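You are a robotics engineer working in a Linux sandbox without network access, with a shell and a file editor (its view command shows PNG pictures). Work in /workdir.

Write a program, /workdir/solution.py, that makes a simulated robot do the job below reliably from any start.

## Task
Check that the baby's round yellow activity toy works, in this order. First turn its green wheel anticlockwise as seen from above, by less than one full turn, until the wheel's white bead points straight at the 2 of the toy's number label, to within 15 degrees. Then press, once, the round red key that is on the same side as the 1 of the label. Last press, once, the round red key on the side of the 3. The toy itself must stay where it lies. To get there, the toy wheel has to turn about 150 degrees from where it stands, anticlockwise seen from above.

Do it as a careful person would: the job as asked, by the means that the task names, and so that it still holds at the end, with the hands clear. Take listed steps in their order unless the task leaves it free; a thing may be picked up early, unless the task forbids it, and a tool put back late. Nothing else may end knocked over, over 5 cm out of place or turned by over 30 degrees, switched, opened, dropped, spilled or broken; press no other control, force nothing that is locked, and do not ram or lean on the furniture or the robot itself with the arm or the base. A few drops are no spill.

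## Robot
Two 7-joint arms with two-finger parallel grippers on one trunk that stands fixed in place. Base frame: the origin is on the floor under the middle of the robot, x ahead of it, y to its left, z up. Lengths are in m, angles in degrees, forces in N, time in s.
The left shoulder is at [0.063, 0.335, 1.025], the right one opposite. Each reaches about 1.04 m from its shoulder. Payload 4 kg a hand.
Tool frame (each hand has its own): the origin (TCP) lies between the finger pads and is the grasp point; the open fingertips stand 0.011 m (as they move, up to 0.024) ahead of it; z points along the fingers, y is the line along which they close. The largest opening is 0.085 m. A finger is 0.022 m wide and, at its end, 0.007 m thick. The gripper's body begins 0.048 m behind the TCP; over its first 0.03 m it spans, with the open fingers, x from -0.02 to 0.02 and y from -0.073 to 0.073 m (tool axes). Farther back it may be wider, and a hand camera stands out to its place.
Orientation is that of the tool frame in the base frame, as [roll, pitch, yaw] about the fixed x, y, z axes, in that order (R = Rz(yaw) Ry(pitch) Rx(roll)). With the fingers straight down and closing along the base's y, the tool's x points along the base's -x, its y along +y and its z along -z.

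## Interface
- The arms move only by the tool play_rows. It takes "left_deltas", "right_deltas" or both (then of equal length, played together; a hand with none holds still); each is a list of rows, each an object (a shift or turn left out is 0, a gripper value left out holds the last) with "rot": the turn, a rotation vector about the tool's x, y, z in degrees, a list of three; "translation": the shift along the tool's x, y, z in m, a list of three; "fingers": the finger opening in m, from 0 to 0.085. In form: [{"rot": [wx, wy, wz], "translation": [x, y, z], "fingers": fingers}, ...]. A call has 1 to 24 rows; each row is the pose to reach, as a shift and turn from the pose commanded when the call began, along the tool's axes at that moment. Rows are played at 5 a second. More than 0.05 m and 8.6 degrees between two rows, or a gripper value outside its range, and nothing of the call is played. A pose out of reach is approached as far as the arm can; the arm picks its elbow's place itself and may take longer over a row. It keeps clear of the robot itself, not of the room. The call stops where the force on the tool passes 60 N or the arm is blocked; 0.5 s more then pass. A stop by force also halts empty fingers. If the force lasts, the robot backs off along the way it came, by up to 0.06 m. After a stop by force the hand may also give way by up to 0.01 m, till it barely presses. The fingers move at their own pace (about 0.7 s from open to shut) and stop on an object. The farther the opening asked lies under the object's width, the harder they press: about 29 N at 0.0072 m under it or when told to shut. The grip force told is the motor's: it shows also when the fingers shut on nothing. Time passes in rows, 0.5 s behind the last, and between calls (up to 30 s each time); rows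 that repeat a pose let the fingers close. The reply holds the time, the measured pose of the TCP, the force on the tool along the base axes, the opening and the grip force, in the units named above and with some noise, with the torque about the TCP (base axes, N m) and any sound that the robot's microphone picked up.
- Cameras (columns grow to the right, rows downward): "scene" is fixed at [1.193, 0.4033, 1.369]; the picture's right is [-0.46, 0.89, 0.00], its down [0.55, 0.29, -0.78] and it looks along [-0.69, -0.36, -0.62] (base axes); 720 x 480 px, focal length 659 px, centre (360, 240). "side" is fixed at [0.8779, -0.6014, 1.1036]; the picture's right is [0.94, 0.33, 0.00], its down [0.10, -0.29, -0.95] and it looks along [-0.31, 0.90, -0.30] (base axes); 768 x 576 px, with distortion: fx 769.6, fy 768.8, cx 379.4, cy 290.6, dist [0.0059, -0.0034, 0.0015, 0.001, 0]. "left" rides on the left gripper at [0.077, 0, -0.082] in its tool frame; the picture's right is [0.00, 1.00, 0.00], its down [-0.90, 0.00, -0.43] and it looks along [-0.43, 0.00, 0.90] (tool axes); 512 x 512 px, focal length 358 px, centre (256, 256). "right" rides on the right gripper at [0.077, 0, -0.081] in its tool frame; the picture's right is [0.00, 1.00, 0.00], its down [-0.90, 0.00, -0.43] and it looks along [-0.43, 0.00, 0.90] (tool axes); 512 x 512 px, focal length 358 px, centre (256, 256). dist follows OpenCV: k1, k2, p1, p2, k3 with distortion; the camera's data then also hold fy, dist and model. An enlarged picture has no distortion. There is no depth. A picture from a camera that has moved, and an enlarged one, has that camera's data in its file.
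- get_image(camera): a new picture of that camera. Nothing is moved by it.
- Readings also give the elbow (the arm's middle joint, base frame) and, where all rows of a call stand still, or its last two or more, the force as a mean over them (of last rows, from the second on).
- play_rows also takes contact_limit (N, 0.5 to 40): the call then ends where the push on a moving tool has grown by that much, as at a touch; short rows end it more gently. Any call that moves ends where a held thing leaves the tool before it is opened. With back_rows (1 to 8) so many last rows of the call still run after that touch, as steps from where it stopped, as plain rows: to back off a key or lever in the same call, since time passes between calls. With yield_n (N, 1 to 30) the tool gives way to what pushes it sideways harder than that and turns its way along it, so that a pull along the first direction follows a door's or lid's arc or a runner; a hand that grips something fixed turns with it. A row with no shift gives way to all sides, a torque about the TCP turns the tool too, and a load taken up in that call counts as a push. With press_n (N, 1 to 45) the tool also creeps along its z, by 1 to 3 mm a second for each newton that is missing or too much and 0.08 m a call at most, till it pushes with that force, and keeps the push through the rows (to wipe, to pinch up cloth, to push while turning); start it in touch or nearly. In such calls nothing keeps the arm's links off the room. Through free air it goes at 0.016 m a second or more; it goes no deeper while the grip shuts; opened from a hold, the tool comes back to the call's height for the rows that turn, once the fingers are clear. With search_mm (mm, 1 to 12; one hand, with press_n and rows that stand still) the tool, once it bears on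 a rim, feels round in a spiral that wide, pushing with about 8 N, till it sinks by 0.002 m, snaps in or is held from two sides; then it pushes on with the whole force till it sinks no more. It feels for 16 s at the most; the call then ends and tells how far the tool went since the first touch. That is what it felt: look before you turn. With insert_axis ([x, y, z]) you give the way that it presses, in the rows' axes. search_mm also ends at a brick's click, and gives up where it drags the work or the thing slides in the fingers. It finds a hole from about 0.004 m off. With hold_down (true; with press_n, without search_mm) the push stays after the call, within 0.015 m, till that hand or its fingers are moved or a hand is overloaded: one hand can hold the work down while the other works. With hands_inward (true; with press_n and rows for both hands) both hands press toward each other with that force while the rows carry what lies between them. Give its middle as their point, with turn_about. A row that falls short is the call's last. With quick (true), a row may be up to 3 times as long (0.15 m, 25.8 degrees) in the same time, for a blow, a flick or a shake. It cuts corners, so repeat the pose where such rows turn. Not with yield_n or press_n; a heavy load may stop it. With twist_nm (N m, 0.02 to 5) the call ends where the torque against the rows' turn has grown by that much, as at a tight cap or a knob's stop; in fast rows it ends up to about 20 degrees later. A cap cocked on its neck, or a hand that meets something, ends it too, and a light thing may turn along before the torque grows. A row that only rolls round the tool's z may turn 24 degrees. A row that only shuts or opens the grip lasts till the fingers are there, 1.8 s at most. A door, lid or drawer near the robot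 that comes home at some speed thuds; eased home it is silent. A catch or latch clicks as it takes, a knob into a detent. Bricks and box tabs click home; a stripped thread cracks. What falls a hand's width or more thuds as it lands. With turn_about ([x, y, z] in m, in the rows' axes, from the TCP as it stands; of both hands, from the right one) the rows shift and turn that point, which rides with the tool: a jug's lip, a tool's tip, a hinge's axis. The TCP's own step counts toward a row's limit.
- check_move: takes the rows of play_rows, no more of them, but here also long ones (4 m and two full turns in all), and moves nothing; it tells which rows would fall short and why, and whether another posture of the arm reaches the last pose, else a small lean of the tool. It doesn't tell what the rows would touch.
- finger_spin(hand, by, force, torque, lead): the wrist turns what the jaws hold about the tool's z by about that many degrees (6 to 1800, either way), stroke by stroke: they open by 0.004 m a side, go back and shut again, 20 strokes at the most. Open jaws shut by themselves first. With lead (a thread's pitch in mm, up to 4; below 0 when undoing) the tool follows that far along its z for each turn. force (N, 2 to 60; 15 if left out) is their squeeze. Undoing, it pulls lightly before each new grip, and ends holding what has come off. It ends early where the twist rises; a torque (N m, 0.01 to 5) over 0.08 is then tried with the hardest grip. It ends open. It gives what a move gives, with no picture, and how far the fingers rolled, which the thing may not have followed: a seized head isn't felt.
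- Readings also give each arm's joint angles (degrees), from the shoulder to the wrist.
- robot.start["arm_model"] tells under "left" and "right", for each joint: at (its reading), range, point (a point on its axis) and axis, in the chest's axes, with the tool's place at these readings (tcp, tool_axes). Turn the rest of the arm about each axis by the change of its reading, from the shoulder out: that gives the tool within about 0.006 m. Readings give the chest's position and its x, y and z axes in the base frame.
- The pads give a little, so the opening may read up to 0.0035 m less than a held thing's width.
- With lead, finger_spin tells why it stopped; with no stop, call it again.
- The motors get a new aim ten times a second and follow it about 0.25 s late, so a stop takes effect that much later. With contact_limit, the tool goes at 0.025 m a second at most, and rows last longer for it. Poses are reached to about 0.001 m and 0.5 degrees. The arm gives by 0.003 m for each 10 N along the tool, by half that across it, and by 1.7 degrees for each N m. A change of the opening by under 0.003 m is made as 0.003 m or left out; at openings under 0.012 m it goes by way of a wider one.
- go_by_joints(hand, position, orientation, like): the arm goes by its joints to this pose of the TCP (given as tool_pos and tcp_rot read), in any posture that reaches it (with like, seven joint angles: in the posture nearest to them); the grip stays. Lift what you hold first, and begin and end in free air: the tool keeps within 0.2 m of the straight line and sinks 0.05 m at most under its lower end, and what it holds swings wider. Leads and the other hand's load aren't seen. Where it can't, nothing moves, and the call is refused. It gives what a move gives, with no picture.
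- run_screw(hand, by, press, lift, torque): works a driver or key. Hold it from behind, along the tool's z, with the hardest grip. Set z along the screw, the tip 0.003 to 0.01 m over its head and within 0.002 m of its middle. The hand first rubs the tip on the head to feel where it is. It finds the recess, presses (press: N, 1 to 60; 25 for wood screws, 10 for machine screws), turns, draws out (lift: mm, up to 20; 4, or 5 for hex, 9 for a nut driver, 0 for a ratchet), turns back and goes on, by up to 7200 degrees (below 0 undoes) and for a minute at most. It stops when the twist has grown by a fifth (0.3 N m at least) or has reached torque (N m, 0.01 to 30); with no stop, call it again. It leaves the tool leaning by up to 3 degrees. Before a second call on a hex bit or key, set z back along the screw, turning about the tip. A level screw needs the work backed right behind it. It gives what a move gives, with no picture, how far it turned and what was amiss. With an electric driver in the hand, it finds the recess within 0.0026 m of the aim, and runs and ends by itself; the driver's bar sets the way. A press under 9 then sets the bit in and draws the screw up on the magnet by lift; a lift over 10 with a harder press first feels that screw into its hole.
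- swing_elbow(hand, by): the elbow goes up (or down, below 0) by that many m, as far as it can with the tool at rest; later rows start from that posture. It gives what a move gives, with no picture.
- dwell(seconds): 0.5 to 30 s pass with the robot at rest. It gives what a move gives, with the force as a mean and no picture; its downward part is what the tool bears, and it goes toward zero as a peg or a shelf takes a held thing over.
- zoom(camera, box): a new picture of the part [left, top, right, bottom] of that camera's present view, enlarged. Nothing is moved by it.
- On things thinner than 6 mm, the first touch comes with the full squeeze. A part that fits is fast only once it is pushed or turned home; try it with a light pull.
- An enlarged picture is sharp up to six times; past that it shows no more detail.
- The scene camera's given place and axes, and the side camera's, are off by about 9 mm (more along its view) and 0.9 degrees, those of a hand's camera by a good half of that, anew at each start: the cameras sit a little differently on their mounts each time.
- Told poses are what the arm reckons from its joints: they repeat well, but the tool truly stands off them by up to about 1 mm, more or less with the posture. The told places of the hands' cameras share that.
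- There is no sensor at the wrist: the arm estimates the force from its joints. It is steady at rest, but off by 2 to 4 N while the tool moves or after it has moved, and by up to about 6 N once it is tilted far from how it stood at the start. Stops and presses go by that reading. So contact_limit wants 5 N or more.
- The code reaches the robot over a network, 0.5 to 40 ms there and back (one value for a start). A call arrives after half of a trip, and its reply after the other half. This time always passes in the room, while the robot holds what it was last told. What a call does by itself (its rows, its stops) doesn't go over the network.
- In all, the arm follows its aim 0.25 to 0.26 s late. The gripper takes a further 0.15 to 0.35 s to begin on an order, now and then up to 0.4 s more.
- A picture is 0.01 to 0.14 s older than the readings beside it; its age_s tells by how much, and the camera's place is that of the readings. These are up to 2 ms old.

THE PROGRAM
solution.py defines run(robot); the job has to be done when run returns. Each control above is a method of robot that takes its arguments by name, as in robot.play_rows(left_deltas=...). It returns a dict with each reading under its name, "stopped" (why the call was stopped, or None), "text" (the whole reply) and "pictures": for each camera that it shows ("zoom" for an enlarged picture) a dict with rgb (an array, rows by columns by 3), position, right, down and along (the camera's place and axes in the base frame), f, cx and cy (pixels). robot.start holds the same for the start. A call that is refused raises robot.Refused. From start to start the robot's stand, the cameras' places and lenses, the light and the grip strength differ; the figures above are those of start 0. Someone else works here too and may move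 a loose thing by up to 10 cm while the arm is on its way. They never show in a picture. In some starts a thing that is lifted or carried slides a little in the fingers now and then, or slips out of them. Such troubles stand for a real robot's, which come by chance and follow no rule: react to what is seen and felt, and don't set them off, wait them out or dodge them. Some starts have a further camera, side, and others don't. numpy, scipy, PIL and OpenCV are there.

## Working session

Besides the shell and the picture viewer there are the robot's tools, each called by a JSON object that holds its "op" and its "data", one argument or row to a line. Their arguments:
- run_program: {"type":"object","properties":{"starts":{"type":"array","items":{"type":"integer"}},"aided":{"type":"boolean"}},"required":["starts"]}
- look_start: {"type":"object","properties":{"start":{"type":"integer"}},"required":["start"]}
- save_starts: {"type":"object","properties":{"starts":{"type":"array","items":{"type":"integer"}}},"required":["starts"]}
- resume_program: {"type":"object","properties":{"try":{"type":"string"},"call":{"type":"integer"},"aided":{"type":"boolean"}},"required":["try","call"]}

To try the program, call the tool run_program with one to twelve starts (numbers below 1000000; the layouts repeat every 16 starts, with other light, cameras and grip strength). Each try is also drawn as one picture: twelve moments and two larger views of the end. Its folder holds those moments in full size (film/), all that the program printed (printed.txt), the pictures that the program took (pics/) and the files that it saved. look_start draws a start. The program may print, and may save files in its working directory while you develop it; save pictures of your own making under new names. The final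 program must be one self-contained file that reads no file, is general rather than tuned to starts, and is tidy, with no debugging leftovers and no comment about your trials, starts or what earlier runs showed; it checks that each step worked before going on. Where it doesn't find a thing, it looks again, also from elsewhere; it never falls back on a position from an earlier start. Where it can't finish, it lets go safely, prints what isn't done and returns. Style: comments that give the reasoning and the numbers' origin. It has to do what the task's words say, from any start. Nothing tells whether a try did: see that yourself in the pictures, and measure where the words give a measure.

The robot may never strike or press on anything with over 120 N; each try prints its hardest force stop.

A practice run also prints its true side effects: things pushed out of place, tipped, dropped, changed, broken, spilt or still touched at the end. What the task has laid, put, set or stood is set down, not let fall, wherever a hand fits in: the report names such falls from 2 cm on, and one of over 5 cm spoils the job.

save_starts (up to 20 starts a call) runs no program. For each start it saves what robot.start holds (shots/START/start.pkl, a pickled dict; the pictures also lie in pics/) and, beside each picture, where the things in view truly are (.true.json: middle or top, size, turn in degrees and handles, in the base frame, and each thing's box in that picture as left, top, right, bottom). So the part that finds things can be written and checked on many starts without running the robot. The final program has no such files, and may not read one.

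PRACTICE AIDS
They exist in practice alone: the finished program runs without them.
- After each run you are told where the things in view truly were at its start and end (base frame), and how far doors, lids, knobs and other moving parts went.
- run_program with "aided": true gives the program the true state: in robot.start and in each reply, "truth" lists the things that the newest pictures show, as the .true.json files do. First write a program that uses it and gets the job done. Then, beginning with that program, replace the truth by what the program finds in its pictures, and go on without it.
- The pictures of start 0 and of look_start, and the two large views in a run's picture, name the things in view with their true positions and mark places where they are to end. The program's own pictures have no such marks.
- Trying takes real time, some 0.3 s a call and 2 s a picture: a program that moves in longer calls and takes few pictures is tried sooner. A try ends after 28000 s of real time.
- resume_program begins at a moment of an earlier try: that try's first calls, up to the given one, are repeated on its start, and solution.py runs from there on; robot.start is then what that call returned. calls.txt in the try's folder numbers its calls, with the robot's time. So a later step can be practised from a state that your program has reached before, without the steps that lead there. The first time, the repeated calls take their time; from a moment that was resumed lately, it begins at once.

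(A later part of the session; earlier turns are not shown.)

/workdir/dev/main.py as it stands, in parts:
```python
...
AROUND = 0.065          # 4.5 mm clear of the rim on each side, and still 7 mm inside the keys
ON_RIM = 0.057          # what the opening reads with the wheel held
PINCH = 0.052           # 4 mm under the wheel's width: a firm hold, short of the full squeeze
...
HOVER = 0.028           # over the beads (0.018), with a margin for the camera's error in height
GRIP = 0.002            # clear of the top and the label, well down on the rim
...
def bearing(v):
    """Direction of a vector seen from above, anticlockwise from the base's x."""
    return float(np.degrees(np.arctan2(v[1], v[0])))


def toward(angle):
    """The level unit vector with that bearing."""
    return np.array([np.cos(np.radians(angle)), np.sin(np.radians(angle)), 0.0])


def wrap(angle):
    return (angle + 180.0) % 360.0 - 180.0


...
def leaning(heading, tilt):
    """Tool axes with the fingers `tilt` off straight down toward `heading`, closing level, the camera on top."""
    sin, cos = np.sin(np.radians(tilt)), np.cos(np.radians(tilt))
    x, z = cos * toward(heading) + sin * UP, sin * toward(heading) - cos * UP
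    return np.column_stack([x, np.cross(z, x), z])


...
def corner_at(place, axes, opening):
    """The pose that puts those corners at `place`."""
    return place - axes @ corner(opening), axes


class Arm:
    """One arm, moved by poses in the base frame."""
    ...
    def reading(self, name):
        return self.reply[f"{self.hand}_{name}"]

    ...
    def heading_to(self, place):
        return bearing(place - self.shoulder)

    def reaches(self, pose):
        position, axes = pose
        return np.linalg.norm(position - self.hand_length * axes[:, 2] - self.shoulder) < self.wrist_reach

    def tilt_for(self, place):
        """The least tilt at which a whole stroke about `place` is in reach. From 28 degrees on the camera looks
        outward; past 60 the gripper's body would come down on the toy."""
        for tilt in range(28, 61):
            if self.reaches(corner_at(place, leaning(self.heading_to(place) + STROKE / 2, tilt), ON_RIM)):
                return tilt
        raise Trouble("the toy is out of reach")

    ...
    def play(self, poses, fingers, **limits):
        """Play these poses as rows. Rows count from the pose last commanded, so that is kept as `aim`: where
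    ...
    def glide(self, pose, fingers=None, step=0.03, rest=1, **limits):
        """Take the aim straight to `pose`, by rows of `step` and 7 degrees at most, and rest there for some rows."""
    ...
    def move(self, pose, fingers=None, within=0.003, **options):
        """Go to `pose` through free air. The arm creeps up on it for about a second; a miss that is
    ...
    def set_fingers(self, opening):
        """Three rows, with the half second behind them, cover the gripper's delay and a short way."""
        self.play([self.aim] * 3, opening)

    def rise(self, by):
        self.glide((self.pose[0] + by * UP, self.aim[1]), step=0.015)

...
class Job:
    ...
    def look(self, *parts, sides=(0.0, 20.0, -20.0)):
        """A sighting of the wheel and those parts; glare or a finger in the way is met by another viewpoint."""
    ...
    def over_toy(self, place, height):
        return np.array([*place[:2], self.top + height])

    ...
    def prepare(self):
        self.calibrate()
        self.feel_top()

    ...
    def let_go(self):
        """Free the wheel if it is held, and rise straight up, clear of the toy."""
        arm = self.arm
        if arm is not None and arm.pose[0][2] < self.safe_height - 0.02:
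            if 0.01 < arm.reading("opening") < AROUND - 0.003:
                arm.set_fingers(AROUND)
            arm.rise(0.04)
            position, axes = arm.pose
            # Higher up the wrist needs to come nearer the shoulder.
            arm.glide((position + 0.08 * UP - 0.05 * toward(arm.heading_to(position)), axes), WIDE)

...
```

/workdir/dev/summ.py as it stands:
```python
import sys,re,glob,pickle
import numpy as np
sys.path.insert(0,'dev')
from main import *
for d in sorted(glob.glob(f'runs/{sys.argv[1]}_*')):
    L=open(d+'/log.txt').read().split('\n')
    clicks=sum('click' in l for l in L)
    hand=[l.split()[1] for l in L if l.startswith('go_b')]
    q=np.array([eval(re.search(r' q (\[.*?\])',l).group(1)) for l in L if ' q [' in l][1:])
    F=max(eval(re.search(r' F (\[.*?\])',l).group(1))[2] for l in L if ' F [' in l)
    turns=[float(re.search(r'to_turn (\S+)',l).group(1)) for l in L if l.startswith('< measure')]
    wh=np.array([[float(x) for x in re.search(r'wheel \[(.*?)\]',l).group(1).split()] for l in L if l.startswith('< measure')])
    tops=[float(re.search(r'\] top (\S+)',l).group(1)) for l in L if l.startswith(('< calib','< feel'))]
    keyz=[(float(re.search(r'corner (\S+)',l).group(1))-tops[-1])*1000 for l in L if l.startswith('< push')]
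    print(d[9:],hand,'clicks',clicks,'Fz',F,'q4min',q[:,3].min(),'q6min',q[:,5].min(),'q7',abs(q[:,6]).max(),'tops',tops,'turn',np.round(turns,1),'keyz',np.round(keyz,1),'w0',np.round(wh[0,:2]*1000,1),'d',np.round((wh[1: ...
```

View /workdir/runs/008_start31/film.png

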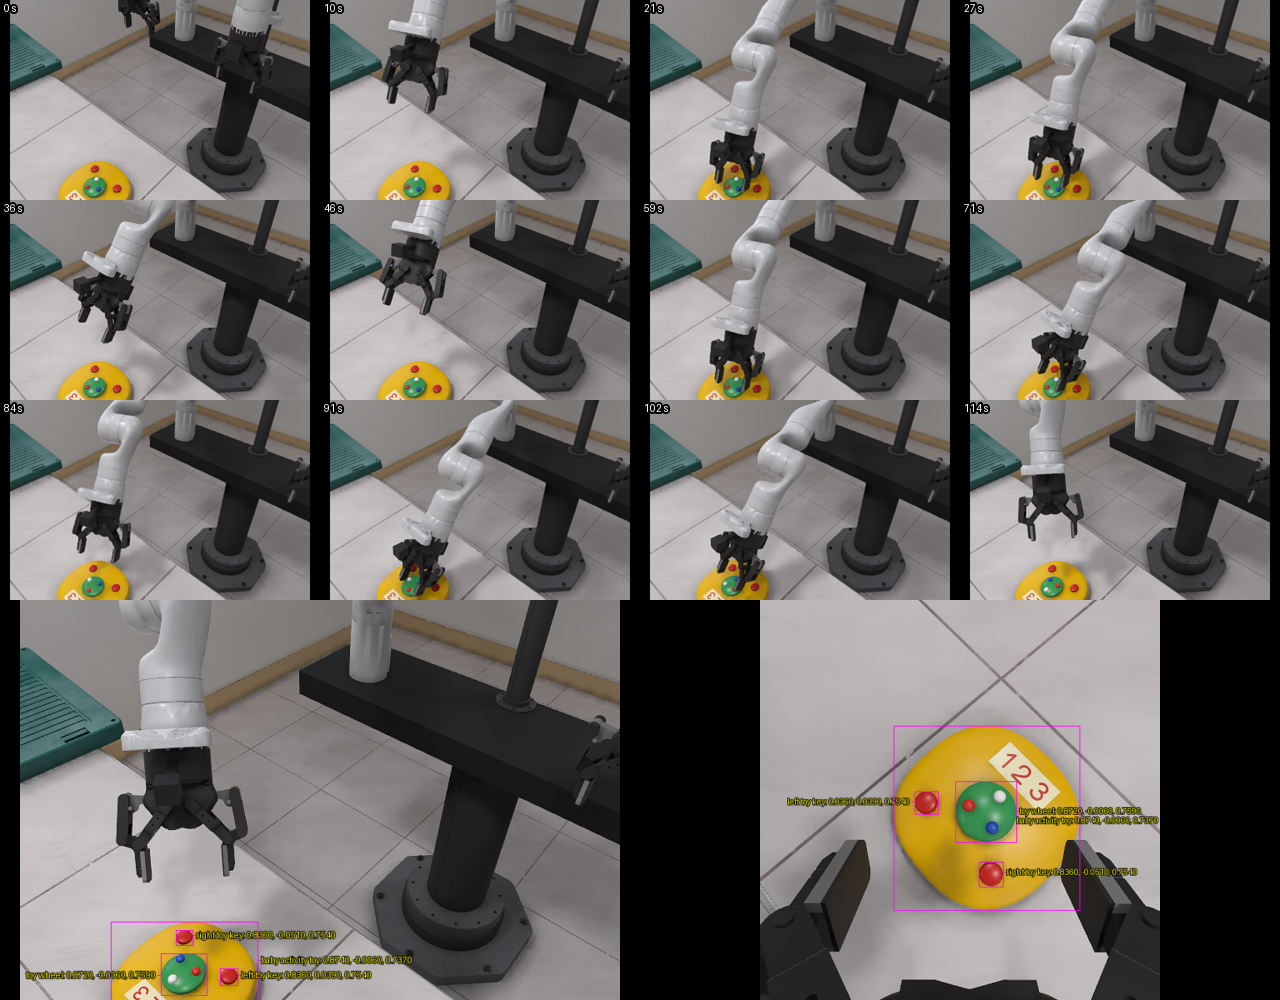

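```bash
cd /workdir && cat > dev/strokes.py <<'E'
import sys,re,glob
import numpy as np
for pat in sys.argv[1:]:
  for d in sorted(glob.glob(f'runs/{pat}_*')):
    try: L=open(d+'/log.txt').read().split('\n')
    except: continue
    out=[]
    for i,l in enumerate(L):
        m=re.search(r'op (0\.05\d*) (\S+)',l)
        if m and float(m.group(2))>8 and not re.search(r'op 0\.05',L[i-1]):
            P=lambda l:np.array(eval(re.search(r'\d (\[.*?\]) F',l).group(1)))*1000
            try: a,b,c,e=P(L[i-1]),P(l),P(L[i+1]),P(L[i+2])
            except: continue
            out.append("%.1f/%.1f/%.1f(%s)"%(b[2]-a[2],c[2]-a[2],e[2]-a[2],re.search(r'op (\S+)',L[i+1]).group(1)[3:]))
    print(d[5:],' '.join(out))
E
python3 dev/strokes.py 007 008; python3 dev/summ.py 008 2>&1 | head -3; cat shots/0/pics/*scene*.true.json | head -80
```

```text
007_start15 0.2/-0.3/-0.5(571) 0.0/-0.4/-0.4(571) 0.1/-0.3/-0.7(567)
007_start16 0.2/0.2/-0.8(568) 0.0/0.0/-0.5(568) 0.3/0.0/-0.3(568)
007_start17 0.3/-0.4/-0.1(569) 0.3/0.0/-0.2(569) 0.1/-0.3/-0.6(569)
007_start18 0.6/0.5/0.4(57) 0.1/0.4/0.2(57) -0.6/-0.6/-0.5(573)
007_start19 0.3/-0.2/-0.7(568) 0.2/-0.2/-0.7(568) 0.2/-0.4/-0.9(568)
007_start20 0.5/0.2/-0.8(568) 0.9/1.4/-0.2(564) 0.2/0.2/-0.1(568) 0.2/0.1/-0.2(568)
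007_start21 -0.1/-0.8/0.3(568) 0.3/0.3/0.3(568) 0.1/0.0/-0.4(568) 0.2/0.1/-0.3(573)
007_start22 0.0/-0.1/0.0(573) -0.8/-0.9/-1.2(57) 0.2/-0.1/-0.2(57)
008_start24 0.2/0.3/0.3(571) 0.3/0.0/0.3(568) 0.3/-0.1/-0.3(568)
008_start25 -0.1/-0.3/-0.6(569) 0.1/-0.1/-0.4(569) 0.2/0.2/-0.2(572) -0.9/-0.7/-0.8(569)
008_start27 0.3/-0.1/-0.5(573) 0.2/-1.0/-0.7(567) 0.2/-0.2/-0.1(567)
008_start28 
008_start29 
008_start30 0.2/0.0/-0.1(568)
008_start31 0.4/-0.2/-0.5(568) 0.2/-0.2/0.0(568) 1.7/5.3/5.4(528)
start24 ['l'] clicks 2 Fz 9.8 q4min 29 q6min 19 q7 53 tops [0.7524, 0.7523] turn [153.3 101.8  52.4   3.9   3.6] keyz [2.1 1.9] w0 [8.667e+02 8.000e-01] d [[1.3, 1.0], [1.5, 2.1], [0.3, 1.7], [0.5, 1.3]]
start25 ['l'] clicks 2 Fz 9.0 q4min 34 q6min 4 q7 56 tops [0.7521, 0.7527] turn [159.5 120.5  82.5  44.6   4.3   4.4] keyz [2. 2.] w0 [908.4   3. ] d [[0.6, 1.5], [1.4, 1.9], [0.6, 2.0], [0.6, 0.8], [1.5, 0.2]]
Traceback (most recent call last):
{"time_s": 0.0, "things": [{"name": "toy wheel", "centre": [0.868, 0.05, 0.759], "moves": "turns", "axis": [0.0, 0.0, 1.0], "pivot": [0.868, 0.05, 0.754], "now": 60.0, "shut_open": [0.0, 180.0], "box": [191, 386, 243, 432]}, {"name": "left toy key", "centre": [0.832, 0.095, 0.754], "moves": "slides", "axis": [0.0, 0.0, -1.0], "now": -0.0, "shut_open": [0.0, 0.003], "box": [259, 394, 279, 411]}, {"name": "right toy key", "centre": [0.832, 0.005, 0.754], "moves": "slides", "axis": [0.0, 0.0, -1.0], "now": -0.0, "shut_open": [0.0, 0.003], "box": [196, 365, 215, 381]}]}
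```

```bash
cd /workdir && python3 - <<'E'
import pickle,cv2,numpy as np
P=pickle.load(open('runs/008_start31/pics.pkl','rb'))
ims=[cv2.cvtColor(P[i]['rgb'],cv2.COLOR_RGB2BGR) for i in (18,20,22,24)]
print([i.shape for i in ims])
cv2.imwrite('dev/hover31.png',np.vstack([np.hstack(ims[:2]),np.hstack(ims[2:])]))
E
```

```text
[(512, 512, 3), (512, 512, 3), (512, 512, 3), (512, 512, 3)]
```

View /workdir/dev/hover31.png

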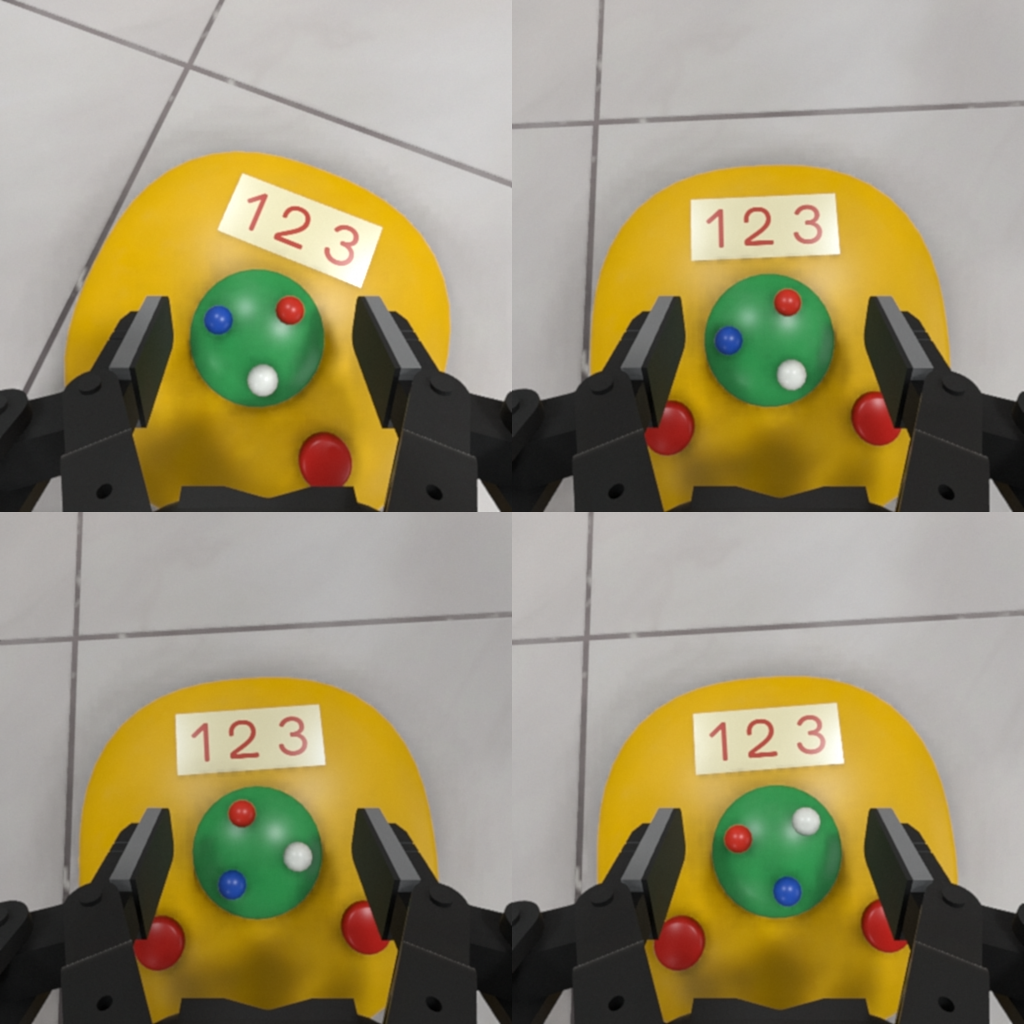

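```bash
cd /workdir && cat > dev/e4.py <<'E'

def run(robot):
    job = Job(robot); job.prepare(); arm = job.arm
    def true():
        r = robot.get_image(camera=arm.hand)
        w = [t for t in r["truth"] if t["name"] == "toy wheel"][0]
        return np.array(w["centre"]), w["now"]
    for off in (-9, -7, -5, -3, -1.5, 0, 1.5, 3, 4.5):
        s = job.look()
        axis, w0 = true()
        angle = 50
        first, tilt = arm.heading_to(axis) - angle / 2, arm.tilt_for(axis)
        def at(height, turned=0.0):
            return corner_at(job.over_toy(axis + off / 1000 * toward(first + turned), height), leaning(first + turned, tilt), ON_RIM)
        arm.move(at(HOVER), AROUND)
        arm.move(at(GRIP), within=0.001, step=0.008, contact_limit=10)
        z0 = arm.pose[0][2]
        arm.set_fingers(PINCH); z1 = arm.pose[0][2]; o1 = arm.reading("opening")
        note = ""
        try:
            arm.play([at(GRIP - 0.0015, t) for t in [*np.linspace(0, angle, 14), angle]], PINCH)
        except Trouble as why:
            note = "SLIP"
        z2 = arm.pose[0][2]; o2 = arm.reading("opening")
        arm.play([at(GRIP, angle)] * 3, AROUND)
        arm.move(at(HOVER, angle), step=0.01)
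        a1, w1 = true()
        print("off %.1f rise %.1f %.1f op %.1f %.1f turned %.1f toy %s meas-true %s %s" % (off, 1000*(z1-z0), 1000*(z2-z0), o1*1000, o2*1000, w1-w0, np.round((a1-axis)[:2]*1000), np.round((s.wheel-axis)[:2]*1000,1), note))
    job.let_go()
E
cat dev/main.py dev/e4.py > solution.py
```

```text
(no output)
```

{"op": "run_program", "data": {
  "starts": [31,20,16],
  "aided": true
}}

```text
start 31: the program crashed; ended at 36 s after 26 calls; force stops 0; side effects: baby toy wheel is still touched; picture: runs/009_start31/film.png
truly, at the start (base frame, m): toy wheel middle [0.868, 0.0, 0.759], turned to 60.0 degrees (shut 0.0, open 180.0); left toy key middle [0.832, 0.045, 0.754], slid to -0.0 (shut 0.0, open 0.003); right toy key middle [0.832, -0.045, 0.754], slid to -0.0 (shut 0.0, open 0.003)
truly, at the end (base frame, m): toy wheel middle [0.875, 0.002, 0.759], turned to 71.6 degrees (shut 0.0, open 180.0); left toy key middle [0.839, 0.046, 0.754], slid to -0.0 (shut 0.0, open 0.003); right toy key middle [0.84, -0.044, 0.754], slid to -0.0 (shut 0.0, open 0.003); baby activity toy middle [0.877, 0.002, 0.737], turned -89.0 degrees
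truly, parts that move: toy wheel turns from 0 (shut) to 180 (open) degrees: 60 at the start, 60 to 71.6 on the way, 71.6 at the end; left toy key slides from 0 (shut) to 3 (open) mm: -0 at the start, -0 to -0 on the way, -0 at the end; right toy key slides from 0 (shut) to 3 (open) mm: -0 at the start, -0 to -0 on the way, -0 at the end
Traceback (most recent call last):
  File "solution.py", line 713, in run
    arm.play([at(GRIP, angle)] * 3, AROUND)
    ~~~~~~~~^^^^^^^^^^^^^^^^^^^^^^^^^^^^^^^
  File "solution.py", line 370, in play
    self.note(self.robot.play_rows(**{f"{self.hand}_deltas": rows}, **limits))
              ~~~~~~~~~~~~~~~~~~~~^^^^^^^^^^^^^^^^^^^^^^^^^^^^^^^^^^^^^^^^^^^
Refused: row 1 steps farther than a row can; nothing moved

start 20: the program crashed; ended at 40 s after 28 calls; force stops 0; side effects: baby toy wheel is still touched; picture: runs/009_start20/film.png
truly, at the start (base frame, m): toy wheel middle [0.818, 0.0, 0.759], turned to 60.0 degrees (shut 0.0, open 180.0); left toy key middle [0.782, 0.045, 0.754], slid to -0.0 (shut 0.0, open 0.003); right toy key middle [0.782, -0.045, 0.754], slid to -0.0 (shut 0.0, open 0.003)
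truly, at the end (base frame, m): toy wheel middle [0.825, 0.004, 0.759], turned to 97.4 degrees (shut 0.0, open 180.0); left toy key middle [0.789, 0.049, 0.754], slid to -0.0 (shut 0.0, open 0.003); right toy key middle [0.79, -0.041, 0.754], slid to -0.0 (shut 0.0, open 0.003); baby activity toy middle [0.827, 0.004, 0.737], turned -89.0 degrees
truly, parts that move: toy wheel turns from 0 (shut) to 180 (open) degrees: 60 at the start, 59.9 to 97.4 on the way, 97.4 at the end; left toy key slides from 0 (shut) to 3 (open) mm: -0 at the start, -0 to -0 on the way, -0 at the end; right toy key slides from 0 (shut) to 3 (open) mm: -0 at the start, -0 to -0 on the way, -0 at the end
Traceback (most recent call last):
  File "solution.py", line 713, in run
    arm.play([at(GRIP, angle)] * 3, AROUND)
    ~~~~~~~~^^^^^^^^^^^^^^^^^^^^^^^^^^^^^^^
  File "solution.py", line 370, in play
    self.note(self.robot.play_rows(**{f"{self.hand}_deltas": rows}, **limits))
              ~~~~~~~~~~~~~~~~~~~~^^^^^^^^^^^^^^^^^^^^^^^^^^^^^^^^^^^^^^^^^^^
Refused: row 1 steps farther than a row can; nothing moved

start 16: the program ran to its end; ended at 163 s after 110 calls; force stops 0; side effects: none; picture: runs/009_start16/film.png
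truly, at the start (base frame, m): toy wheel middle [0.868, 0.05, 0.759], turned to 60.0 degrees (shut 0.0, open 180.0); left toy key middle [0.832, 0.095, 0.754], slid to -0.0 (shut 0.0, open 0.003); right toy key middle [0.832, 0.005, 0.754], slid to -0.0 (shut 0.0, open 0.003)
truly, at the end (base frame, m): toy wheel middle [0.873, 0.052, 0.759], turned to 506.2 degrees (shut 0.0, open 180.0); left toy key middle [0.84, 0.099, 0.754], slid to -0.0 (shut 0.0, open 0.003); right toy key middle [0.833, 0.01, 0.754], slid to -0.0 (shut 0.0, open 0.003); baby activity toy middle [0.875, 0.052, 0.737], turned -94.0 degrees
truly, parts that move: toy wheel turns from 0 (shut) to 180 (open) degrees: 60 at the start, 60 to 506.2 on the way, 506.2 at the end; left toy key slides from 0 (shut) to 3 (open) mm: -0 at the start, -0 to -0 on the way, -0 at the end; right toy key slides from 0 (shut) to 3 (open) mm: -0 at the start, -0 to -0 on the way, -0 at the end
off -9.0 rise 0.1 -1.4 op 54.7 54.0 turned 41.2 toy [4. 0.] meas-true [ 0.1 -0.1] SLIP
off -7.0 rise 0.1 0.9 op 55.6 55.2 turned 50.4 toy [0. 0.] meas-true [ 0.7 -0.3] 
off -5.0 rise 0.1 0.6 op 56.0 56.0 turned 49.0 toy [0. 0.] meas-true [ 0.8 -0.4] 
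off -3.0 rise 0.2 0.1 op 56.8 56.8 turned 51.2 toy [0. 1.] meas-true [ 0.8 -0.4] 
off -1.5 rise 0.5 0.5 op 56.8 56.8 turned 50.8 toy [1. 0.] meas-true [ 0.5 -0.3] 
off 0.0 rise 0.1 0.1 op 56.8 56.8 turned 50.9 toy [0. 0.] meas-true [ 0.4 -0.1] 
off 1.5 rise -0.6 -0.6 op 57.3 57.3 turned 50.9 toy [0. 0.] meas-true [1.2 0.1] 
off 3.0 rise 0.3 -0.2 op 56.8 56.8 turned 50.8 toy [0. 0.] meas-true [0.9 0.2] 
off 4.5 rise 0.1 -0.1 op 56.4 56.4 turned 51.0 toy [0. 1.] meas-true [0.9 0. ]
```

```bash
cd /workdir && python3 - <<'E'
s=open('dev/e4.py').read()
s=s.replace("for off in (-9, -7, -5, -3, -1.5, 0, 1.5, 3, 4.5):","for off, GRIP in [(o, 0.002) for o in (-5, -3, -1.5, 0, 1.5, 3, 4.5, 6, 7.5)] + [(0, g) for g in (0.0005, 0.001, 0.003, 0.004, 0.005, 0.006)]:")
s=s.replace("""        arm.play([at(GRIP, angle)] * 3, AROUND)
        arm.move(at(HOVER, angle), step=0.01)
""","""        arm.set_fingers(AROUND)
        arm.rise(HOVER)
""")
s=s.replace('"off %.1f rise','"off %.1f h %.1f rise').replace("% (off, ","% (off, GRIP*1000, ")
open('dev/e4.py','w').write(s)
E
cat dev/main.py dev/e4.py > solution.py
```

```text
(no output)
```

{"op": "run_program", "data": {
  "starts": [31,20,16],
  "aided": true
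}}

```text
start 31: the program crashed; ended at 214 s after 145 calls; force stops 0; side effects: baby toy wheel is still touched; picture: runs/010_start31/film.png
truly, at the start (base frame, m): toy wheel middle [0.868, 0.0, 0.759], turned to 60.0 degrees (shut 0.0, open 180.0); left toy key middle [0.832, 0.045, 0.754], slid to -0.0 (shut 0.0, open 0.003); right toy key middle [0.832, -0.045, 0.754], slid to -0.0 (shut 0.0, open 0.003)
truly, at the end (base frame, m): toy wheel middle [0.87, 0.011, 0.759], turned to 668.2 degrees (shut 0.0, open 180.0); left toy key middle [0.834, 0.056, 0.754], slid to -0.0 (shut 0.0, open 0.003); right toy key middle [0.834, -0.034, 0.754], slid to -0.0 (shut 0.0, open 0.003); baby activity toy middle [0.872, 0.011, 0.737], turned -90.0 degrees
truly, parts that move: toy wheel turns from 0 (shut) to 180 (open) degrees: 60 at the start, 60 to 668.2 on the way, 668.2 at the end; left toy key slides from 0 (shut) to 3 (open) mm: -0 at the start, -0 to -0 on the way, -0 at the end; right toy key slides from 0 (shut) to 3 (open) mm: -0 at the start, -0 to -0 on the way, -0 at the end
off -5.0 h 2.0 rise 0.1 -0.5 op 56.8 56.8 turned 50.3 toy [1. 1.] meas-true [ 0.2 -2.6] 
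off -3.0 h 2.0 rise 0.2 -0.3 op 56.8 56.8 turned 50.3 toy [0. 0.] meas-true [ 0.3 -2.7] 
off -1.5 h 2.0 rise 0.1 -0.3 op 57.2 57.2 turned 51.3 toy [0. 1.] meas-true [ 0.4 -2.5] 
off 0.0 h 2.0 rise 0.4 0.0 op 57.2 57.2 turned 51.6 toy [0. 1.] meas-true [ 0.5 -2.7] 
off 1.5 h 2.0 rise 0.2 -0.5 op 56.8 56.8 turned 49.8 toy [0. 0.] meas-true [ 0.3 -2.7] 
off 3.0 h 2.0 rise 0.1 -0.3 op 56.8 56.8 turned 50.9 toy [1. 1.] meas-true [ 0.5 -2.1] 
off 4.5 h 2.0 rise 0.3 -0.2 op 56.8 56.8 turned 50.0 toy [0. 1.] meas-true [ 0.4 -2.1] 
off 6.0 h 2.0 rise 0.2 0.0 op 56.0 55.7 turned 50.8 toy [0. 1.] meas-true [-0.  -2.8] 
off 7.5 h 2.0 rise 0.4 -0.3 op 55.3 55.3 turned 50.8 toy [-1.  2.] meas-true [ 0.8 -2.8] 
off 0.0 h 0.5 rise 0.8 0.0 op 57.2 57.2 turned 51.3 toy [0. 2.] meas-true [ 0.9 -2.9] 
off 0.0 h 1.0 rise 0.0 -0.7 op 56.8 56.8 turned 49.1 toy [0. 1.] meas-true [ 0.9 -2.6] 
off 0.0 h 3.0 rise 0.1 -0.5 op 56.8 56.8 turned 50.1 toy [0. 0.] meas-true [ 0.3 -2.4] 
Traceback (most recent call last):
  File "solution.py", line 706, in run
    arm.set_fingers(PINCH); z1 = arm.pose[0][2]; o1 = arm.reading("opening")
    ~~~~~~~~~~~~~~~^^^^^^^
  File "solution.py", line 411, in set_fingers
    self.play([self.aim] * 3, opening)
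    ~~~~~~~~~^^^^^^^^^^^^^^^^^^^^^^^^^
  File "solution.py", line 373, in play
    raise Trouble(f"the {self.hand} arm was stopped: {self.reply['stopped']}")
<run_path>.Trouble: the right arm was stopped: stopped in row 3 (right hand): the held thing left the tool; the commanded pose is now the measured one

start 20: the program ran to its end; ended at 250 s after 171 calls; force stops 0; side effects: none; picture: runs/010_start20/film.png
truly, at the start (base frame, m): toy wheel middle [0.818, 0.0, 0.759], turned to 60.0 degrees (shut 0.0, open 180.0); left toy key middle [0.782, 0.045, 0.754], slid to -0.0 (shut 0.0, open 0.003); right toy key middle [0.782, -0.045, 0.754], slid to -0.0 (shut 0.0, open 0.003)
truly, at the end (base frame, m): toy wheel middle [0.817, 0.0, 0.759], turned to 816.5 degrees (shut 0.0, open 180.0); left toy key middle [0.788, 0.049, 0.754], slid to -0.0 (shut 0.0, open 0.003); right toy key middle [0.776, -0.04, 0.754], slid to -0.0 (shut 0.0, open 0.003); baby activity toy middle [0.819, -0.001, 0.737], turned -98.0 degrees
truly, parts that move: toy wheel turns from 0 (shut) to 180 (open) degrees: 60 at the start, 59.8 to 816.5 on the way, 816.5 at the end; left toy key slides from 0 (shut) to 3 (open) mm: -0 at the start, -0 to -0 on the way, -0 at the end; right toy key slides from 0 (shut) to 3 (open) mm: -0 at the start, -0 to -0 on the way, -0 at the end
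off -5.0 h 2.0 rise 0.0 0.0 op 56.8 56.8 turned 50.6 toy [0. 0.] meas-true [-0.9 -1.1] 
off -3.0 h 2.0 rise 0.2 -0.3 op 56.8 56.8 turned 51.3 toy [ 0. -1.] meas-true [-1.1 -1. ] 
off -1.5 h 2.0 rise -0.8 -1.0 op 57.2 57.2 turned 52.0 toy [-1.  0.] meas-true [-1.1 -0.5] 
off 0.0 h 2.0 rise 0.3 0.2 op 57.2 56.8 turned 49.9 toy [0. 0.] meas-true [-0.4 -1. ] 
off 1.5 h 2.0 rise 0.2 -0.3 op 56.8 56.8 turned 49.4 toy [1. 0.] meas-true [-0.6 -0.3] 
off 3.0 h 2.0 rise 0.1 -0.2 op 56.8 56.8 turned 51.5 toy [0. 0.] meas-true [-1.1 -0.7] 
off 4.5 h 2.0 rise 0.1 -0.1 op 56.0 56.0 turned 50.7 toy [0. 0.] meas-true [-1.2 -1.2] 
off 6.0 h 2.0 rise 0.1 -0.1 op 55.6 55.6 turned 50.3 toy [-1.  0.] meas-true [-1.1 -0.8] 
off 7.5 h 2.0 rise 0.2 0.1 op 56.0 55.6 turned 50.0 toy [0. 1.] meas-true [-0.4 -1.4] 
off 0.0 h 0.5 rise 0.1 -0.1 op 56.8 56.8 turned 51.5 toy [-1. -1.] meas-true [-1.3 -1.2] 
off 0.0 h 1.0 rise 0.5 0.0 op 57.2 57.2 turned 51.0 toy [0. 0.] meas-true [-0.6 -0.5] 
off 0.0 h 3.0 rise 3.5 3.7 op 50.8 50.8 turned 46.8 toy [1. 1.] meas-true [-0.8 -1.2] 
off 0.0 h 4.0 rise 1.4 1.3 op 52.4 52.8 turned 49.3 toy [0. 0.] meas-true [-0.3 -0.8] 
off 0.0 h 5.0 rise 0.5 0.3 op 52.4 52.8 turned 51.0 toy [0. 0.] meas-true [-0.6 -1.1] 
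off 0.0 h 6.0 rise 0.0 -0.6 op 52.4 52.8 turned 51.2 toy [0. 0.] meas-true [-0.6 -1. ]

start 16: the program ran to its end; ended at 250 s after 172 calls; force stops 0; side effects: none; picture: runs/010_start16/film.png
truly, at the start (base frame, m): toy wheel middle [0.868, 0.05, 0.759], turned to 60.0 degrees (shut 0.0, open 180.0); left toy key middle [0.832, 0.095, 0.754], slid to -0.0 (shut 0.0, open 0.003); right toy key middle [0.832, 0.005, 0.754], slid to -0.0 (shut 0.0, open 0.003)
truly, at the end (base frame, m): toy wheel middle [0.87, 0.052, 0.759], turned to 797.4 degrees (shut 0.0, open 180.0); left toy key middle [0.84, 0.101, 0.754], slid to -0.0 (shut 0.0, open 0.003); right toy key middle [0.828, 0.012, 0.754], slid to -0.0 (shut 0.0, open 0.003); baby activity toy middle [0.872, 0.052, 0.737], turned -98.0 degrees
truly, parts that move: toy wheel turns from 0 (shut) to 180 (open) degrees: 60 at the start, 59.9 to 797.4 on the way, 797.4 at the end; left toy key slides from 0 (shut) to 3 (open) mm: -0 at the start, -0 to -0 on the way, -0 at the end; right toy key slides from 0 (shut) to 3 (open) mm: -0 at the start, -0 to -0 on the way, -0 at the end
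off -5.0 h 2.0 rise 0.2 0.9 op 56.0 56.0 turned 49.9 toy [0. 0.] meas-true [ 0.3 -0.5] 
off -3.0 h 2.0 rise 0.1 -0.1 op 56.8 56.8 turned 50.4 toy [0. 1.] meas-true [ 0.9 -0. ] 
off -1.5 h 2.0 rise 0.1 0.1 op 56.8 56.8 turned 51.2 toy [0. 0.] meas-true [ 0.3 -0.3] 
off 0.0 h 2.0 rise 0.2 -0.1 op 57.3 57.3 turned 52.4 toy [1. 0.] meas-true [0.1 0.1] 
off 1.5 h 2.0 rise 0.2 0.1 op 57.3 57.3 turned 51.1 toy [-1.  0.] meas-true [-0.2  0. ] 
off 3.0 h 2.0 rise 0.2 0.2 op 56.8 56.8 turned 50.5 toy [ 0. -1.] meas-true [ 0.6 -0.3] 
off 4.5 h 2.0 rise 0.2 0.0 op 56.4 56.4 turned 51.1 toy [-1.  0.] meas-true [ 0.4 -0.1] 
off 6.0 h 2.0 rise 0.3 0.1 op 56.0 56.0 turned 50.1 toy [0. 0.] meas-true [0.9 0. ] 
off 7.5 h 2.0 rise 0.1 -0.2 op 55.6 55.6 turned 50.4 toy [0. 0.] meas-true [ 0.5 -0.5] 
off 0.0 h 0.5 rise 0.2 0.2 op 57.3 57.3 turned 50.6 toy [0. 0.] meas-true [ 0.5 -0. ] 
off 0.0 h 1.0 rise 0.2 -0.1 op 56.8 56.8 turned 48.8 toy [0. 0.] meas-true [0.8 0.3] 
off 0.0 h 3.0 rise 0.2 4.4 op 56.4 49.6 turned 33.4 toy [1. 0.] meas-true [ 0.2 -0.3] SLIP
off 0.0 h 4.0 rise 1.8 1.8 op 53.2 52.8 turned 52.6 toy [1. 0.] meas-true [0.7 0.2] 
off 0.0 h 5.0 rise 1.4 1.3 op 52.4 52.8 turned 47.8 toy [0. 1.] meas-true [ 0.6 -0.2] 
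off 0.0 h 6.0 rise 0.4 0.1 op 52.4 52.8 turned 47.1 toy [1. 1.] meas-true [ 0.3 -0.6]
```

```bash
cd /workdir && cat > dev/e5.py <<'E'

def run(robot):
    job = Job(robot); job.prepare(); arm = job.arm
    def true():
        r = robot.get_image(camera=arm.hand)
        w = [t for t in r["truth"] if t["name"] == "toy wheel"][0]
        return np.array(w["centre"]), w["now"]
    s = job.look("keys"); axis, w0 = true()
    for h in (2, 1.5, 1, 0.5, 0, -0.5, -1, -2, 1, 0.5, 0):
        GRIP = h / 1000
        angle = 50
        first, tilt = arm.heading_to(axis) - angle / 2, arm.tilt_for(axis)
        def at(height, turned=0.0):
            return corner_at(job.over_toy(axis, height), leaning(first + turned, tilt), ON_RIM)
        arm.move(at(HOVER), AROUND)
        arm.glide(at(GRIP), step=0.008, rest=4, contact_limit=10)
        z0 = arm.pose[0][2] - at(0)[0][2]
        arm.set_fingers(PINCH); z1 = arm.pose[0][2] - at(0)[0][2]; o1 = arm.reading("opening")
        note = ""
        try:
            arm.play([at(GRIP - 0.0015, t) for t in [*np.linspace(0, angle, 14), angle]], PINCH)
        except Trouble as why:
            note = "SLIP"
        z2 = arm.pose[0][2] - at(0)[0][2]; o2 = arm.reading("opening")
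        arm.play([at(GRIP, angle)] * 3, AROUND)
        arm.move(at(HOVER, angle), step=0.01)
        s1 = job.look("keys"); a1, w1 = true()
        print("h %.1f z %.1f %.1f %.1f op %.1f %.1f turned %.1f toy %s yaw %.1f %s" % (h, 1000*z0, 1000*z1, 1000*z2, o1*1000, o2*1000, w1-w0, np.round((s1.wheel-s.wheel)[:2]*1000,1), wrap(bearing(s1.keys[1]-s1.keys[0])-bearing(s.keys[1]-s.keys[0])), note))
        s, axis, w0 = s1, a1, w1
    job.let_go()
E
cat dev/main.py dev/e5.py > solution.py
```

```text
(no output)
```

{"op": "run_program", "data": {
  "starts": [31,20,16],
  "aided": true
}}

```text
start 31: the program ran to its end; ended at 201 s after 122 calls; force stops 0; side effects: none; picture: runs/011_start31/film.png
truly, at the start (base frame, m): toy wheel middle [0.868, 0.0, 0.759], turned to 60.0 degrees (shut 0.0, open 180.0); left toy key middle [0.832, 0.045, 0.754], slid to -0.0 (shut 0.0, open 0.003); right toy key middle [0.832, -0.045, 0.754], slid to -0.0 (shut 0.0, open 0.003)
truly, at the end (base frame, m): toy wheel middle [0.868, 0.004, 0.759], turned to 487.5 degrees (shut 0.0, open 180.0); left toy key middle [0.85, -0.051, 0.754], slid to -0.0 (shut 0.0, open 0.003); right toy key middle [0.925, -0.001, 0.754], slid to -0.0 (shut 0.0, open 0.003); baby activity toy middle [0.867, 0.006, 0.737], turned 33.0 degrees
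truly, parts that move: toy wheel turns from 0 (shut) to 180 (open) degrees: 60 at the start, 60 to 487.9 on the way, 487.5 at the end; left toy key slides from 0 (shut) to 3 (open) mm: -0 at the start, -0 to -0 on the way, -0 at the end; right toy key slides from 0 (shut) to 3 (open) mm: -0 at the start, -0 to -0 on the way, -0 at the end
h 2.0 z 2.1 2.1 2.0 op 56.8 56.8 turned 50.6 toy [0.2 0.1] yaw -0.2 
h 1.5 z 1.8 1.9 1.9 op 56.8 56.8 turned 50.2 toy [0.1 0. ] yaw 0.1 
h 1.0 z 1.5 1.7 1.3 op 57.2 57.2 turned 49.1 toy [-0.6 -0.1] yaw 0.4 
h 0.5 z 1.0 1.2 0.9 op 57.2 57.2 turned 49.6 toy [ 0.2 -0.3] yaw 0.2 
h 0.0 z 0.3 0.6 -0.4 op 56.8 56.8 turned 49.8 toy [0.6 0.7] yaw 0.1 
h -0.5 z 0.1 0.2 -0.3 op 56.8 56.8 turned 18.1 toy [-0.8  0.2] yaw 32.1 
h -1.0 z 0.1 0.3 -0.2 op 57.2 57.2 turned 9.0 toy [0.2 0.3] yaw 41.3 
h -2.0 z -1.3 -0.0 -0.4 op 57.2 57.2 turned 2.6 toy [0.2 1.8] yaw 46.8 
h 1.0 z 1.9 2.1 1.4 op 56.8 56.8 turned 49.6 toy [0.5 1.2] yaw 0.2 
h 0.5 z 1.8 1.9 1.3 op 56.8 56.8 turned 49.8 toy [-0.2  0.3] yaw 0.4 
h 0.0 z 0.9 1.1 0.6 op 57.2 57.2 turned 49.1 toy [-0.7 -0.1] yaw 1.8

start 20: the program ran to its end; ended at 201 s after 123 calls; force stops 0; side effects: none; picture: runs/011_start20/film.png
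truly, at the start (base frame, m): toy wheel middle [0.818, 0.0, 0.759], turned to 60.0 degrees (shut 0.0, open 180.0); left toy key middle [0.782, 0.045, 0.754], slid to -0.0 (shut 0.0, open 0.003); right toy key middle [0.782, -0.045, 0.754], slid to -0.0 (shut 0.0, open 0.003)
truly, at the end (base frame, m): toy wheel middle [0.817, 0.001, 0.759], turned to 365.6 degrees (shut 0.0, open 180.0); left toy key middle [0.874, 0.013, 0.754], slid to -0.0 (shut 0.0, open 0.003); right toy key middle [0.793, 0.053, 0.754], slid to -0.0 (shut 0.0, open 0.003); baby activity toy middle [0.816, -0.001, 0.737], turned 153.0 degrees
truly, parts that move: toy wheel turns from 0 (shut) to 180 (open) degrees: 60 at the start, 59.9 to 365.6 on the way, 365.6 at the end; left toy key slides from 0 (shut) to 3 (open) mm: -0 at the start, -0 to -0 on the way, -0 at the end; right toy key slides from 0 (shut) to 3 (open) mm: -0 at the start, -0 to -0 on the way, -0 at the end
h 2.0 z 3.1 3.3 7.7 op 56.4 49.6 turned 48.8 toy [1.3 0.4] yaw -0.6 SLIP
h 1.5 z 1.4 1.5 1.0 op 57.2 57.2 turned 50.7 toy [ 0.4 -0.4] yaw -0.5 
h 1.0 z 0.5 0.7 0.2 op 57.2 57.2 turned 51.1 toy [-0.5 -0.1] yaw -0.9 
h 0.5 z -0.1 0.2 -0.2 op 56.8 56.8 turned 34.4 toy [-0.2  0.1] yaw 15.8 
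h 0.0 z 0.0 0.1 0.0 op 56.8 56.4 turned 5.5 toy [0.5 0.3] yaw 45.0 
h -0.5 z -0.9 -0.4 -0.1 op 57.2 57.2 turned 2.4 toy [-2.8  2.2] yaw 48.0 
h -1.0 z -1.1 0.1 -0.3 op 57.2 57.2 turned 3.5 toy [-0.2  0.1] yaw 46.8 
h -2.0 z -2.0 -0.2 -0.3 op 57.2 57.2 turned 1.8 toy [ 1.  -0.3] yaw 47.0 
h 1.0 z 0.6 0.7 0.4 op 56.8 56.8 turned 51.3 toy [-0.1 -0.4] yaw -1.5 
h 0.5 z 0.0 0.1 -0.2 op 56.8 56.8 turned 36.5 toy [ 0.2 -0.6] yaw 13.7 
h 0.0 z -0.2 0.1 -0.3 op 57.2 57.2 turned 19.6 toy [-0.2 -0.6] yaw 30.4

start 16: the program ran to its end; ended at 197 s after 122 calls; force stops 0; side effects: none; picture: runs/011_start16/film.png
truly, at the start (base frame, m): toy wheel middle [0.868, 0.05, 0.759], turned to 60.0 degrees (shut 0.0, open 180.0); left toy key middle [0.832, 0.095, 0.754], slid to -0.0 (shut 0.0, open 0.003); right toy key middle [0.832, 0.005, 0.754], slid to -0.0 (shut 0.0, open 0.003)
truly, at the end (base frame, m): toy wheel middle [0.869, 0.051, 0.759], turned to 577.6 degrees (shut 0.0, open 180.0); left toy key middle [0.814, 0.068, 0.754], slid to -0.0 (shut 0.0, open 0.003); right toy key middle [0.866, -0.006, 0.754], slid to -0.0 (shut 0.0, open 0.003); baby activity toy middle [0.871, 0.053, 0.737], turned -55.0 degrees
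truly, parts that move: toy wheel turns from 0 (shut) to 180 (open) degrees: 60 at the start, 60 to 577.6 on the way, 577.6 at the end; left toy key slides from 0 (shut) to 3 (open) mm: -0 at the start, -0 to -0 on the way, -0 at the end; right toy key slides from 0 (shut) to 3 (open) mm: -0 at the start, -0 to -0 on the way, -0 at the end
h 2.0 z 3.0 3.1 3.1 op 56.8 56.8 turned 51.6 toy [-0.4  0.4] yaw -1.3 
h 1.5 z 2.9 3.2 3.1 op 56.8 56.8 turned 52.0 toy [-0.1  0.2] yaw -1.6 
h 1.0 z 1.7 1.8 2.0 op 56.8 56.8 turned 52.3 toy [-0.3 -0.9] yaw -2.4 
h 0.5 z 1.9 2.1 2.1 op 57.3 57.3 turned 50.2 toy [0.1 0.1] yaw -0.5 
h 0.0 z 1.5 1.6 1.3 op 57.3 57.3 turned 51.5 toy [0.3 0.5] yaw -1.2 
h -0.5 z 1.1 0.3 0.3 op 56.8 56.8 turned 52.3 toy [ 0.1 -1. ] yaw -2.5 
h -1.0 z 0.3 0.5 0.3 op 56.8 56.4 turned 50.0 toy [-0.2 -0.1] yaw 0.1 
h -2.0 z -1.1 0.2 0.1 op 56.8 56.8 turned 3.2 toy [-0.   1.7] yaw 47.5 
h 1.0 z 2.2 2.4 2.4 op 57.3 57.3 turned 51.4 toy [1.1 0.4] yaw -0.7 
h 0.5 z 1.8 2.0 1.7 op 57.3 57.3 turned 51.9 toy [0.6 0.1] yaw -1.2 
h 0.0 z 1.2 1.4 1.3 op 56.8 56.8 turned 51.2 toy [ 0.3 -0. ] yaw -1.2
```

```bash
cd /workdir && python3 - <<'E'
import pickle,sys,numpy as np
sys.path.insert(0,'dev')
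from main import *
class R: pass
for st in (0,5,103,110):
    r=R(); r.start=pickle.load(open(f'shots/{st}/start.pkl','rb'))
    a=Arm(r,'left'); print(st,a.shoulder.round(3),round(a.wrist_reach,3),round(a.hand_length,3))
    if st: continue
    for x,y in [(0.818,0),(0.868,0.05),(0.868,0),(0.89,0),(0.908,0),(0.93,0),(0.95,0),(0.968,0),(0.968,0.05)]:
        p=np.array([x,y,0.758]); out=[]
        for S in (52,35,20,10):
            t=[t for t in range(20,75) if a.reaches(corner_at(p,leaning(a.heading_to(p)+S/2,t),ON_RIM))]
            out.append(t[0] if t else None)
        print(x,y,out)
E
grep -n "stroke" -A9 runs/008_start25/log.txt | sed -n 1,60p | cut -c1-170 | tail -32
```

```text
0 [0.062 0.335 1.025] 0.715 0.31
0.818 0 [25, 24, 23, 22]
0.868 0.05 [31, 29, 28, 28]
0.868 0 [36, 33, 32, 31]
0.89 0 [41, 37, 36, 35]
0.908 0 [45, 41, 39, 39]
0.93 0 [52, 47, 44, 43]
0.95 0 [60, 52, 49, 48]
0.968 0 [None, 58, 54, 53]
0.968 0.05 [60, 52, 49, 48]
5 [0.059 0.335 1.025] 0.715 0.31
103 [0.059 0.335 1.025] 0.715 0.31
110 [0.059 0.335 1.025] 0.715 0.31
53-< measure_turn wheel [0.9098 0.0049 0.7577] top 0.7527 to_turn 82.47368339562536 corner 0.8071 
54:> stroke
55-play l 7 115.8 [0.9034, 0.0076, 0.8021] F [-1.0, 1.0, 0.2] op 0.0652 0.0 q [4, 80, -43, 36, 26, 29, 25]  
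56-  pic 10 left []
57-play l 8 118.3 [0.9034, 0.0074, 0.7755] F [-1.1, 1.0, -0.8] op 0.0652 0.2 q [4, 82, -43, 35, 26, 28, 26]  
58-play l 3 120.5 [0.9033, 0.0065, 0.7757] F [-1.1, 1.9, -0.8] op 0.0572 19.0 q [5, 82, -43, 35, 26, 28, 26]  
59-play l 13 123.6 [0.9021, 0.0033, 0.7757] F [0.6, 1.4, 2.4] op 0.0572 18.6 q [31, 78, 15, 36, 19, 27, -46]  
60-play l 3 124.8 [0.9019, 0.0034, 0.7753] F [-1.4, 1.5, -0.7] op 0.0655 0.0 q [31, 77, 15, 37, 19, 27, -46]  
61-play l 7 126.7 [0.9018, 0.0032, 0.8012] F [1.2, 2.7, -0.7] op 0.0655 0.1 q [31, 75, 14, 37, 18, 29, -45]  
62:< stroke wheel [0.9098 0.0049 0.7577] top 0.7527 to_turn 42.23684169781268 corner 0.7812 
63-> measure_turn
64-play l 7 128.6 [0.8536, 0.0274, 0.823] F [-0.3, 0.8, -0.7] op 0.0851 0.0 q [18, 62, -7, 63, 25, 9, -20]  
65-  pic 11 left []
66-< measure_turn wheel [0.909  0.005  0.7577] top 0.7527 to_turn 44.634670137016656 corner 0.8075 
67:> stroke
68-play l 8 130.9 [0.9033, 0.0076, 0.802] F [-0.7, 1.0, -0.7] op 0.0652 0.1 q [3, 83, -54, 34, 39, 33, 22]  
69-  pic 12 left []
70-play l 8 133.3 [0.9033, 0.0071, 0.7762] F [-2.2, 0.9, 0.5] op 0.0652 0.1 q [3, 85, -54, 34, 39, 31, 23]  
71-play l 3 135.0 [0.9035, 0.0074, 0.7753] F [-1.7, 1.0, 1.1] op 0.0569 17.9 q [3, 85, -54, 34, 39, 31, 23]  
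72-play l 13 138.2 [0.9021, 0.0031, 0.7755] F [-0.4, 3.2, 1.6] op 0.0569 18.1 q [28, 78, 2, 36, 38, 30, -56]  
73-play l 3 139.3 [0.9021, 0.0032, 0.7754] F [-1.9, 2.6, -0.6] op 0.0652 0.1 q [28, 78, 2, 35, 38, 31, -56]  
74-play l 7 141.2 [0.9021, 0.0027, 0.8018] F [-0.7, 1.4, 0.2] op 0.0652 0.0 q [28, 76, 1, 36, 37, 32, -54]  
75:< stroke wheel [0.909  0.005  0.7577] top 0.7527 to_turn 2.0 corner 0.7817 
76-> measure_turn
77-play l 8 143.3 [0.8528, 0.0274, 0.8228] F [-2.1, 1.5, -1.8] op 0.0851 0.0 q [15, 63, -12, 64, 46, 10, -38]  
78-  pic 13 left []
79-< measure_turn wheel [0.909  0.0038 0.7577] top 0.7527 to_turn 4.2683982296771035 corner 0.8073 
80-play l 5 144.9 [0.8525, 0.0267, 0.8221] F [-0.7, 2.1, -0.6] op 0.0851 0.1 q [15, 63, -13, 64, 46, 10, -37]  
81-  pic 14 left []
82-play l 5 146.6 [0.8555, 0.0445, 0.8095] F [-1.1, 1.5, -0.8] op 0.0 25.1 q [15, 64, -11, 65, 46, 8, -38]  
83-  pic 15 left []
84-play l 7 148.6 [0.8558, 0.0443, 0.7866] F [-2.6, 3.1, 1.3] op 0.0 25.7 q [16, 65, -8, 65, 45, 6, -40]  
```

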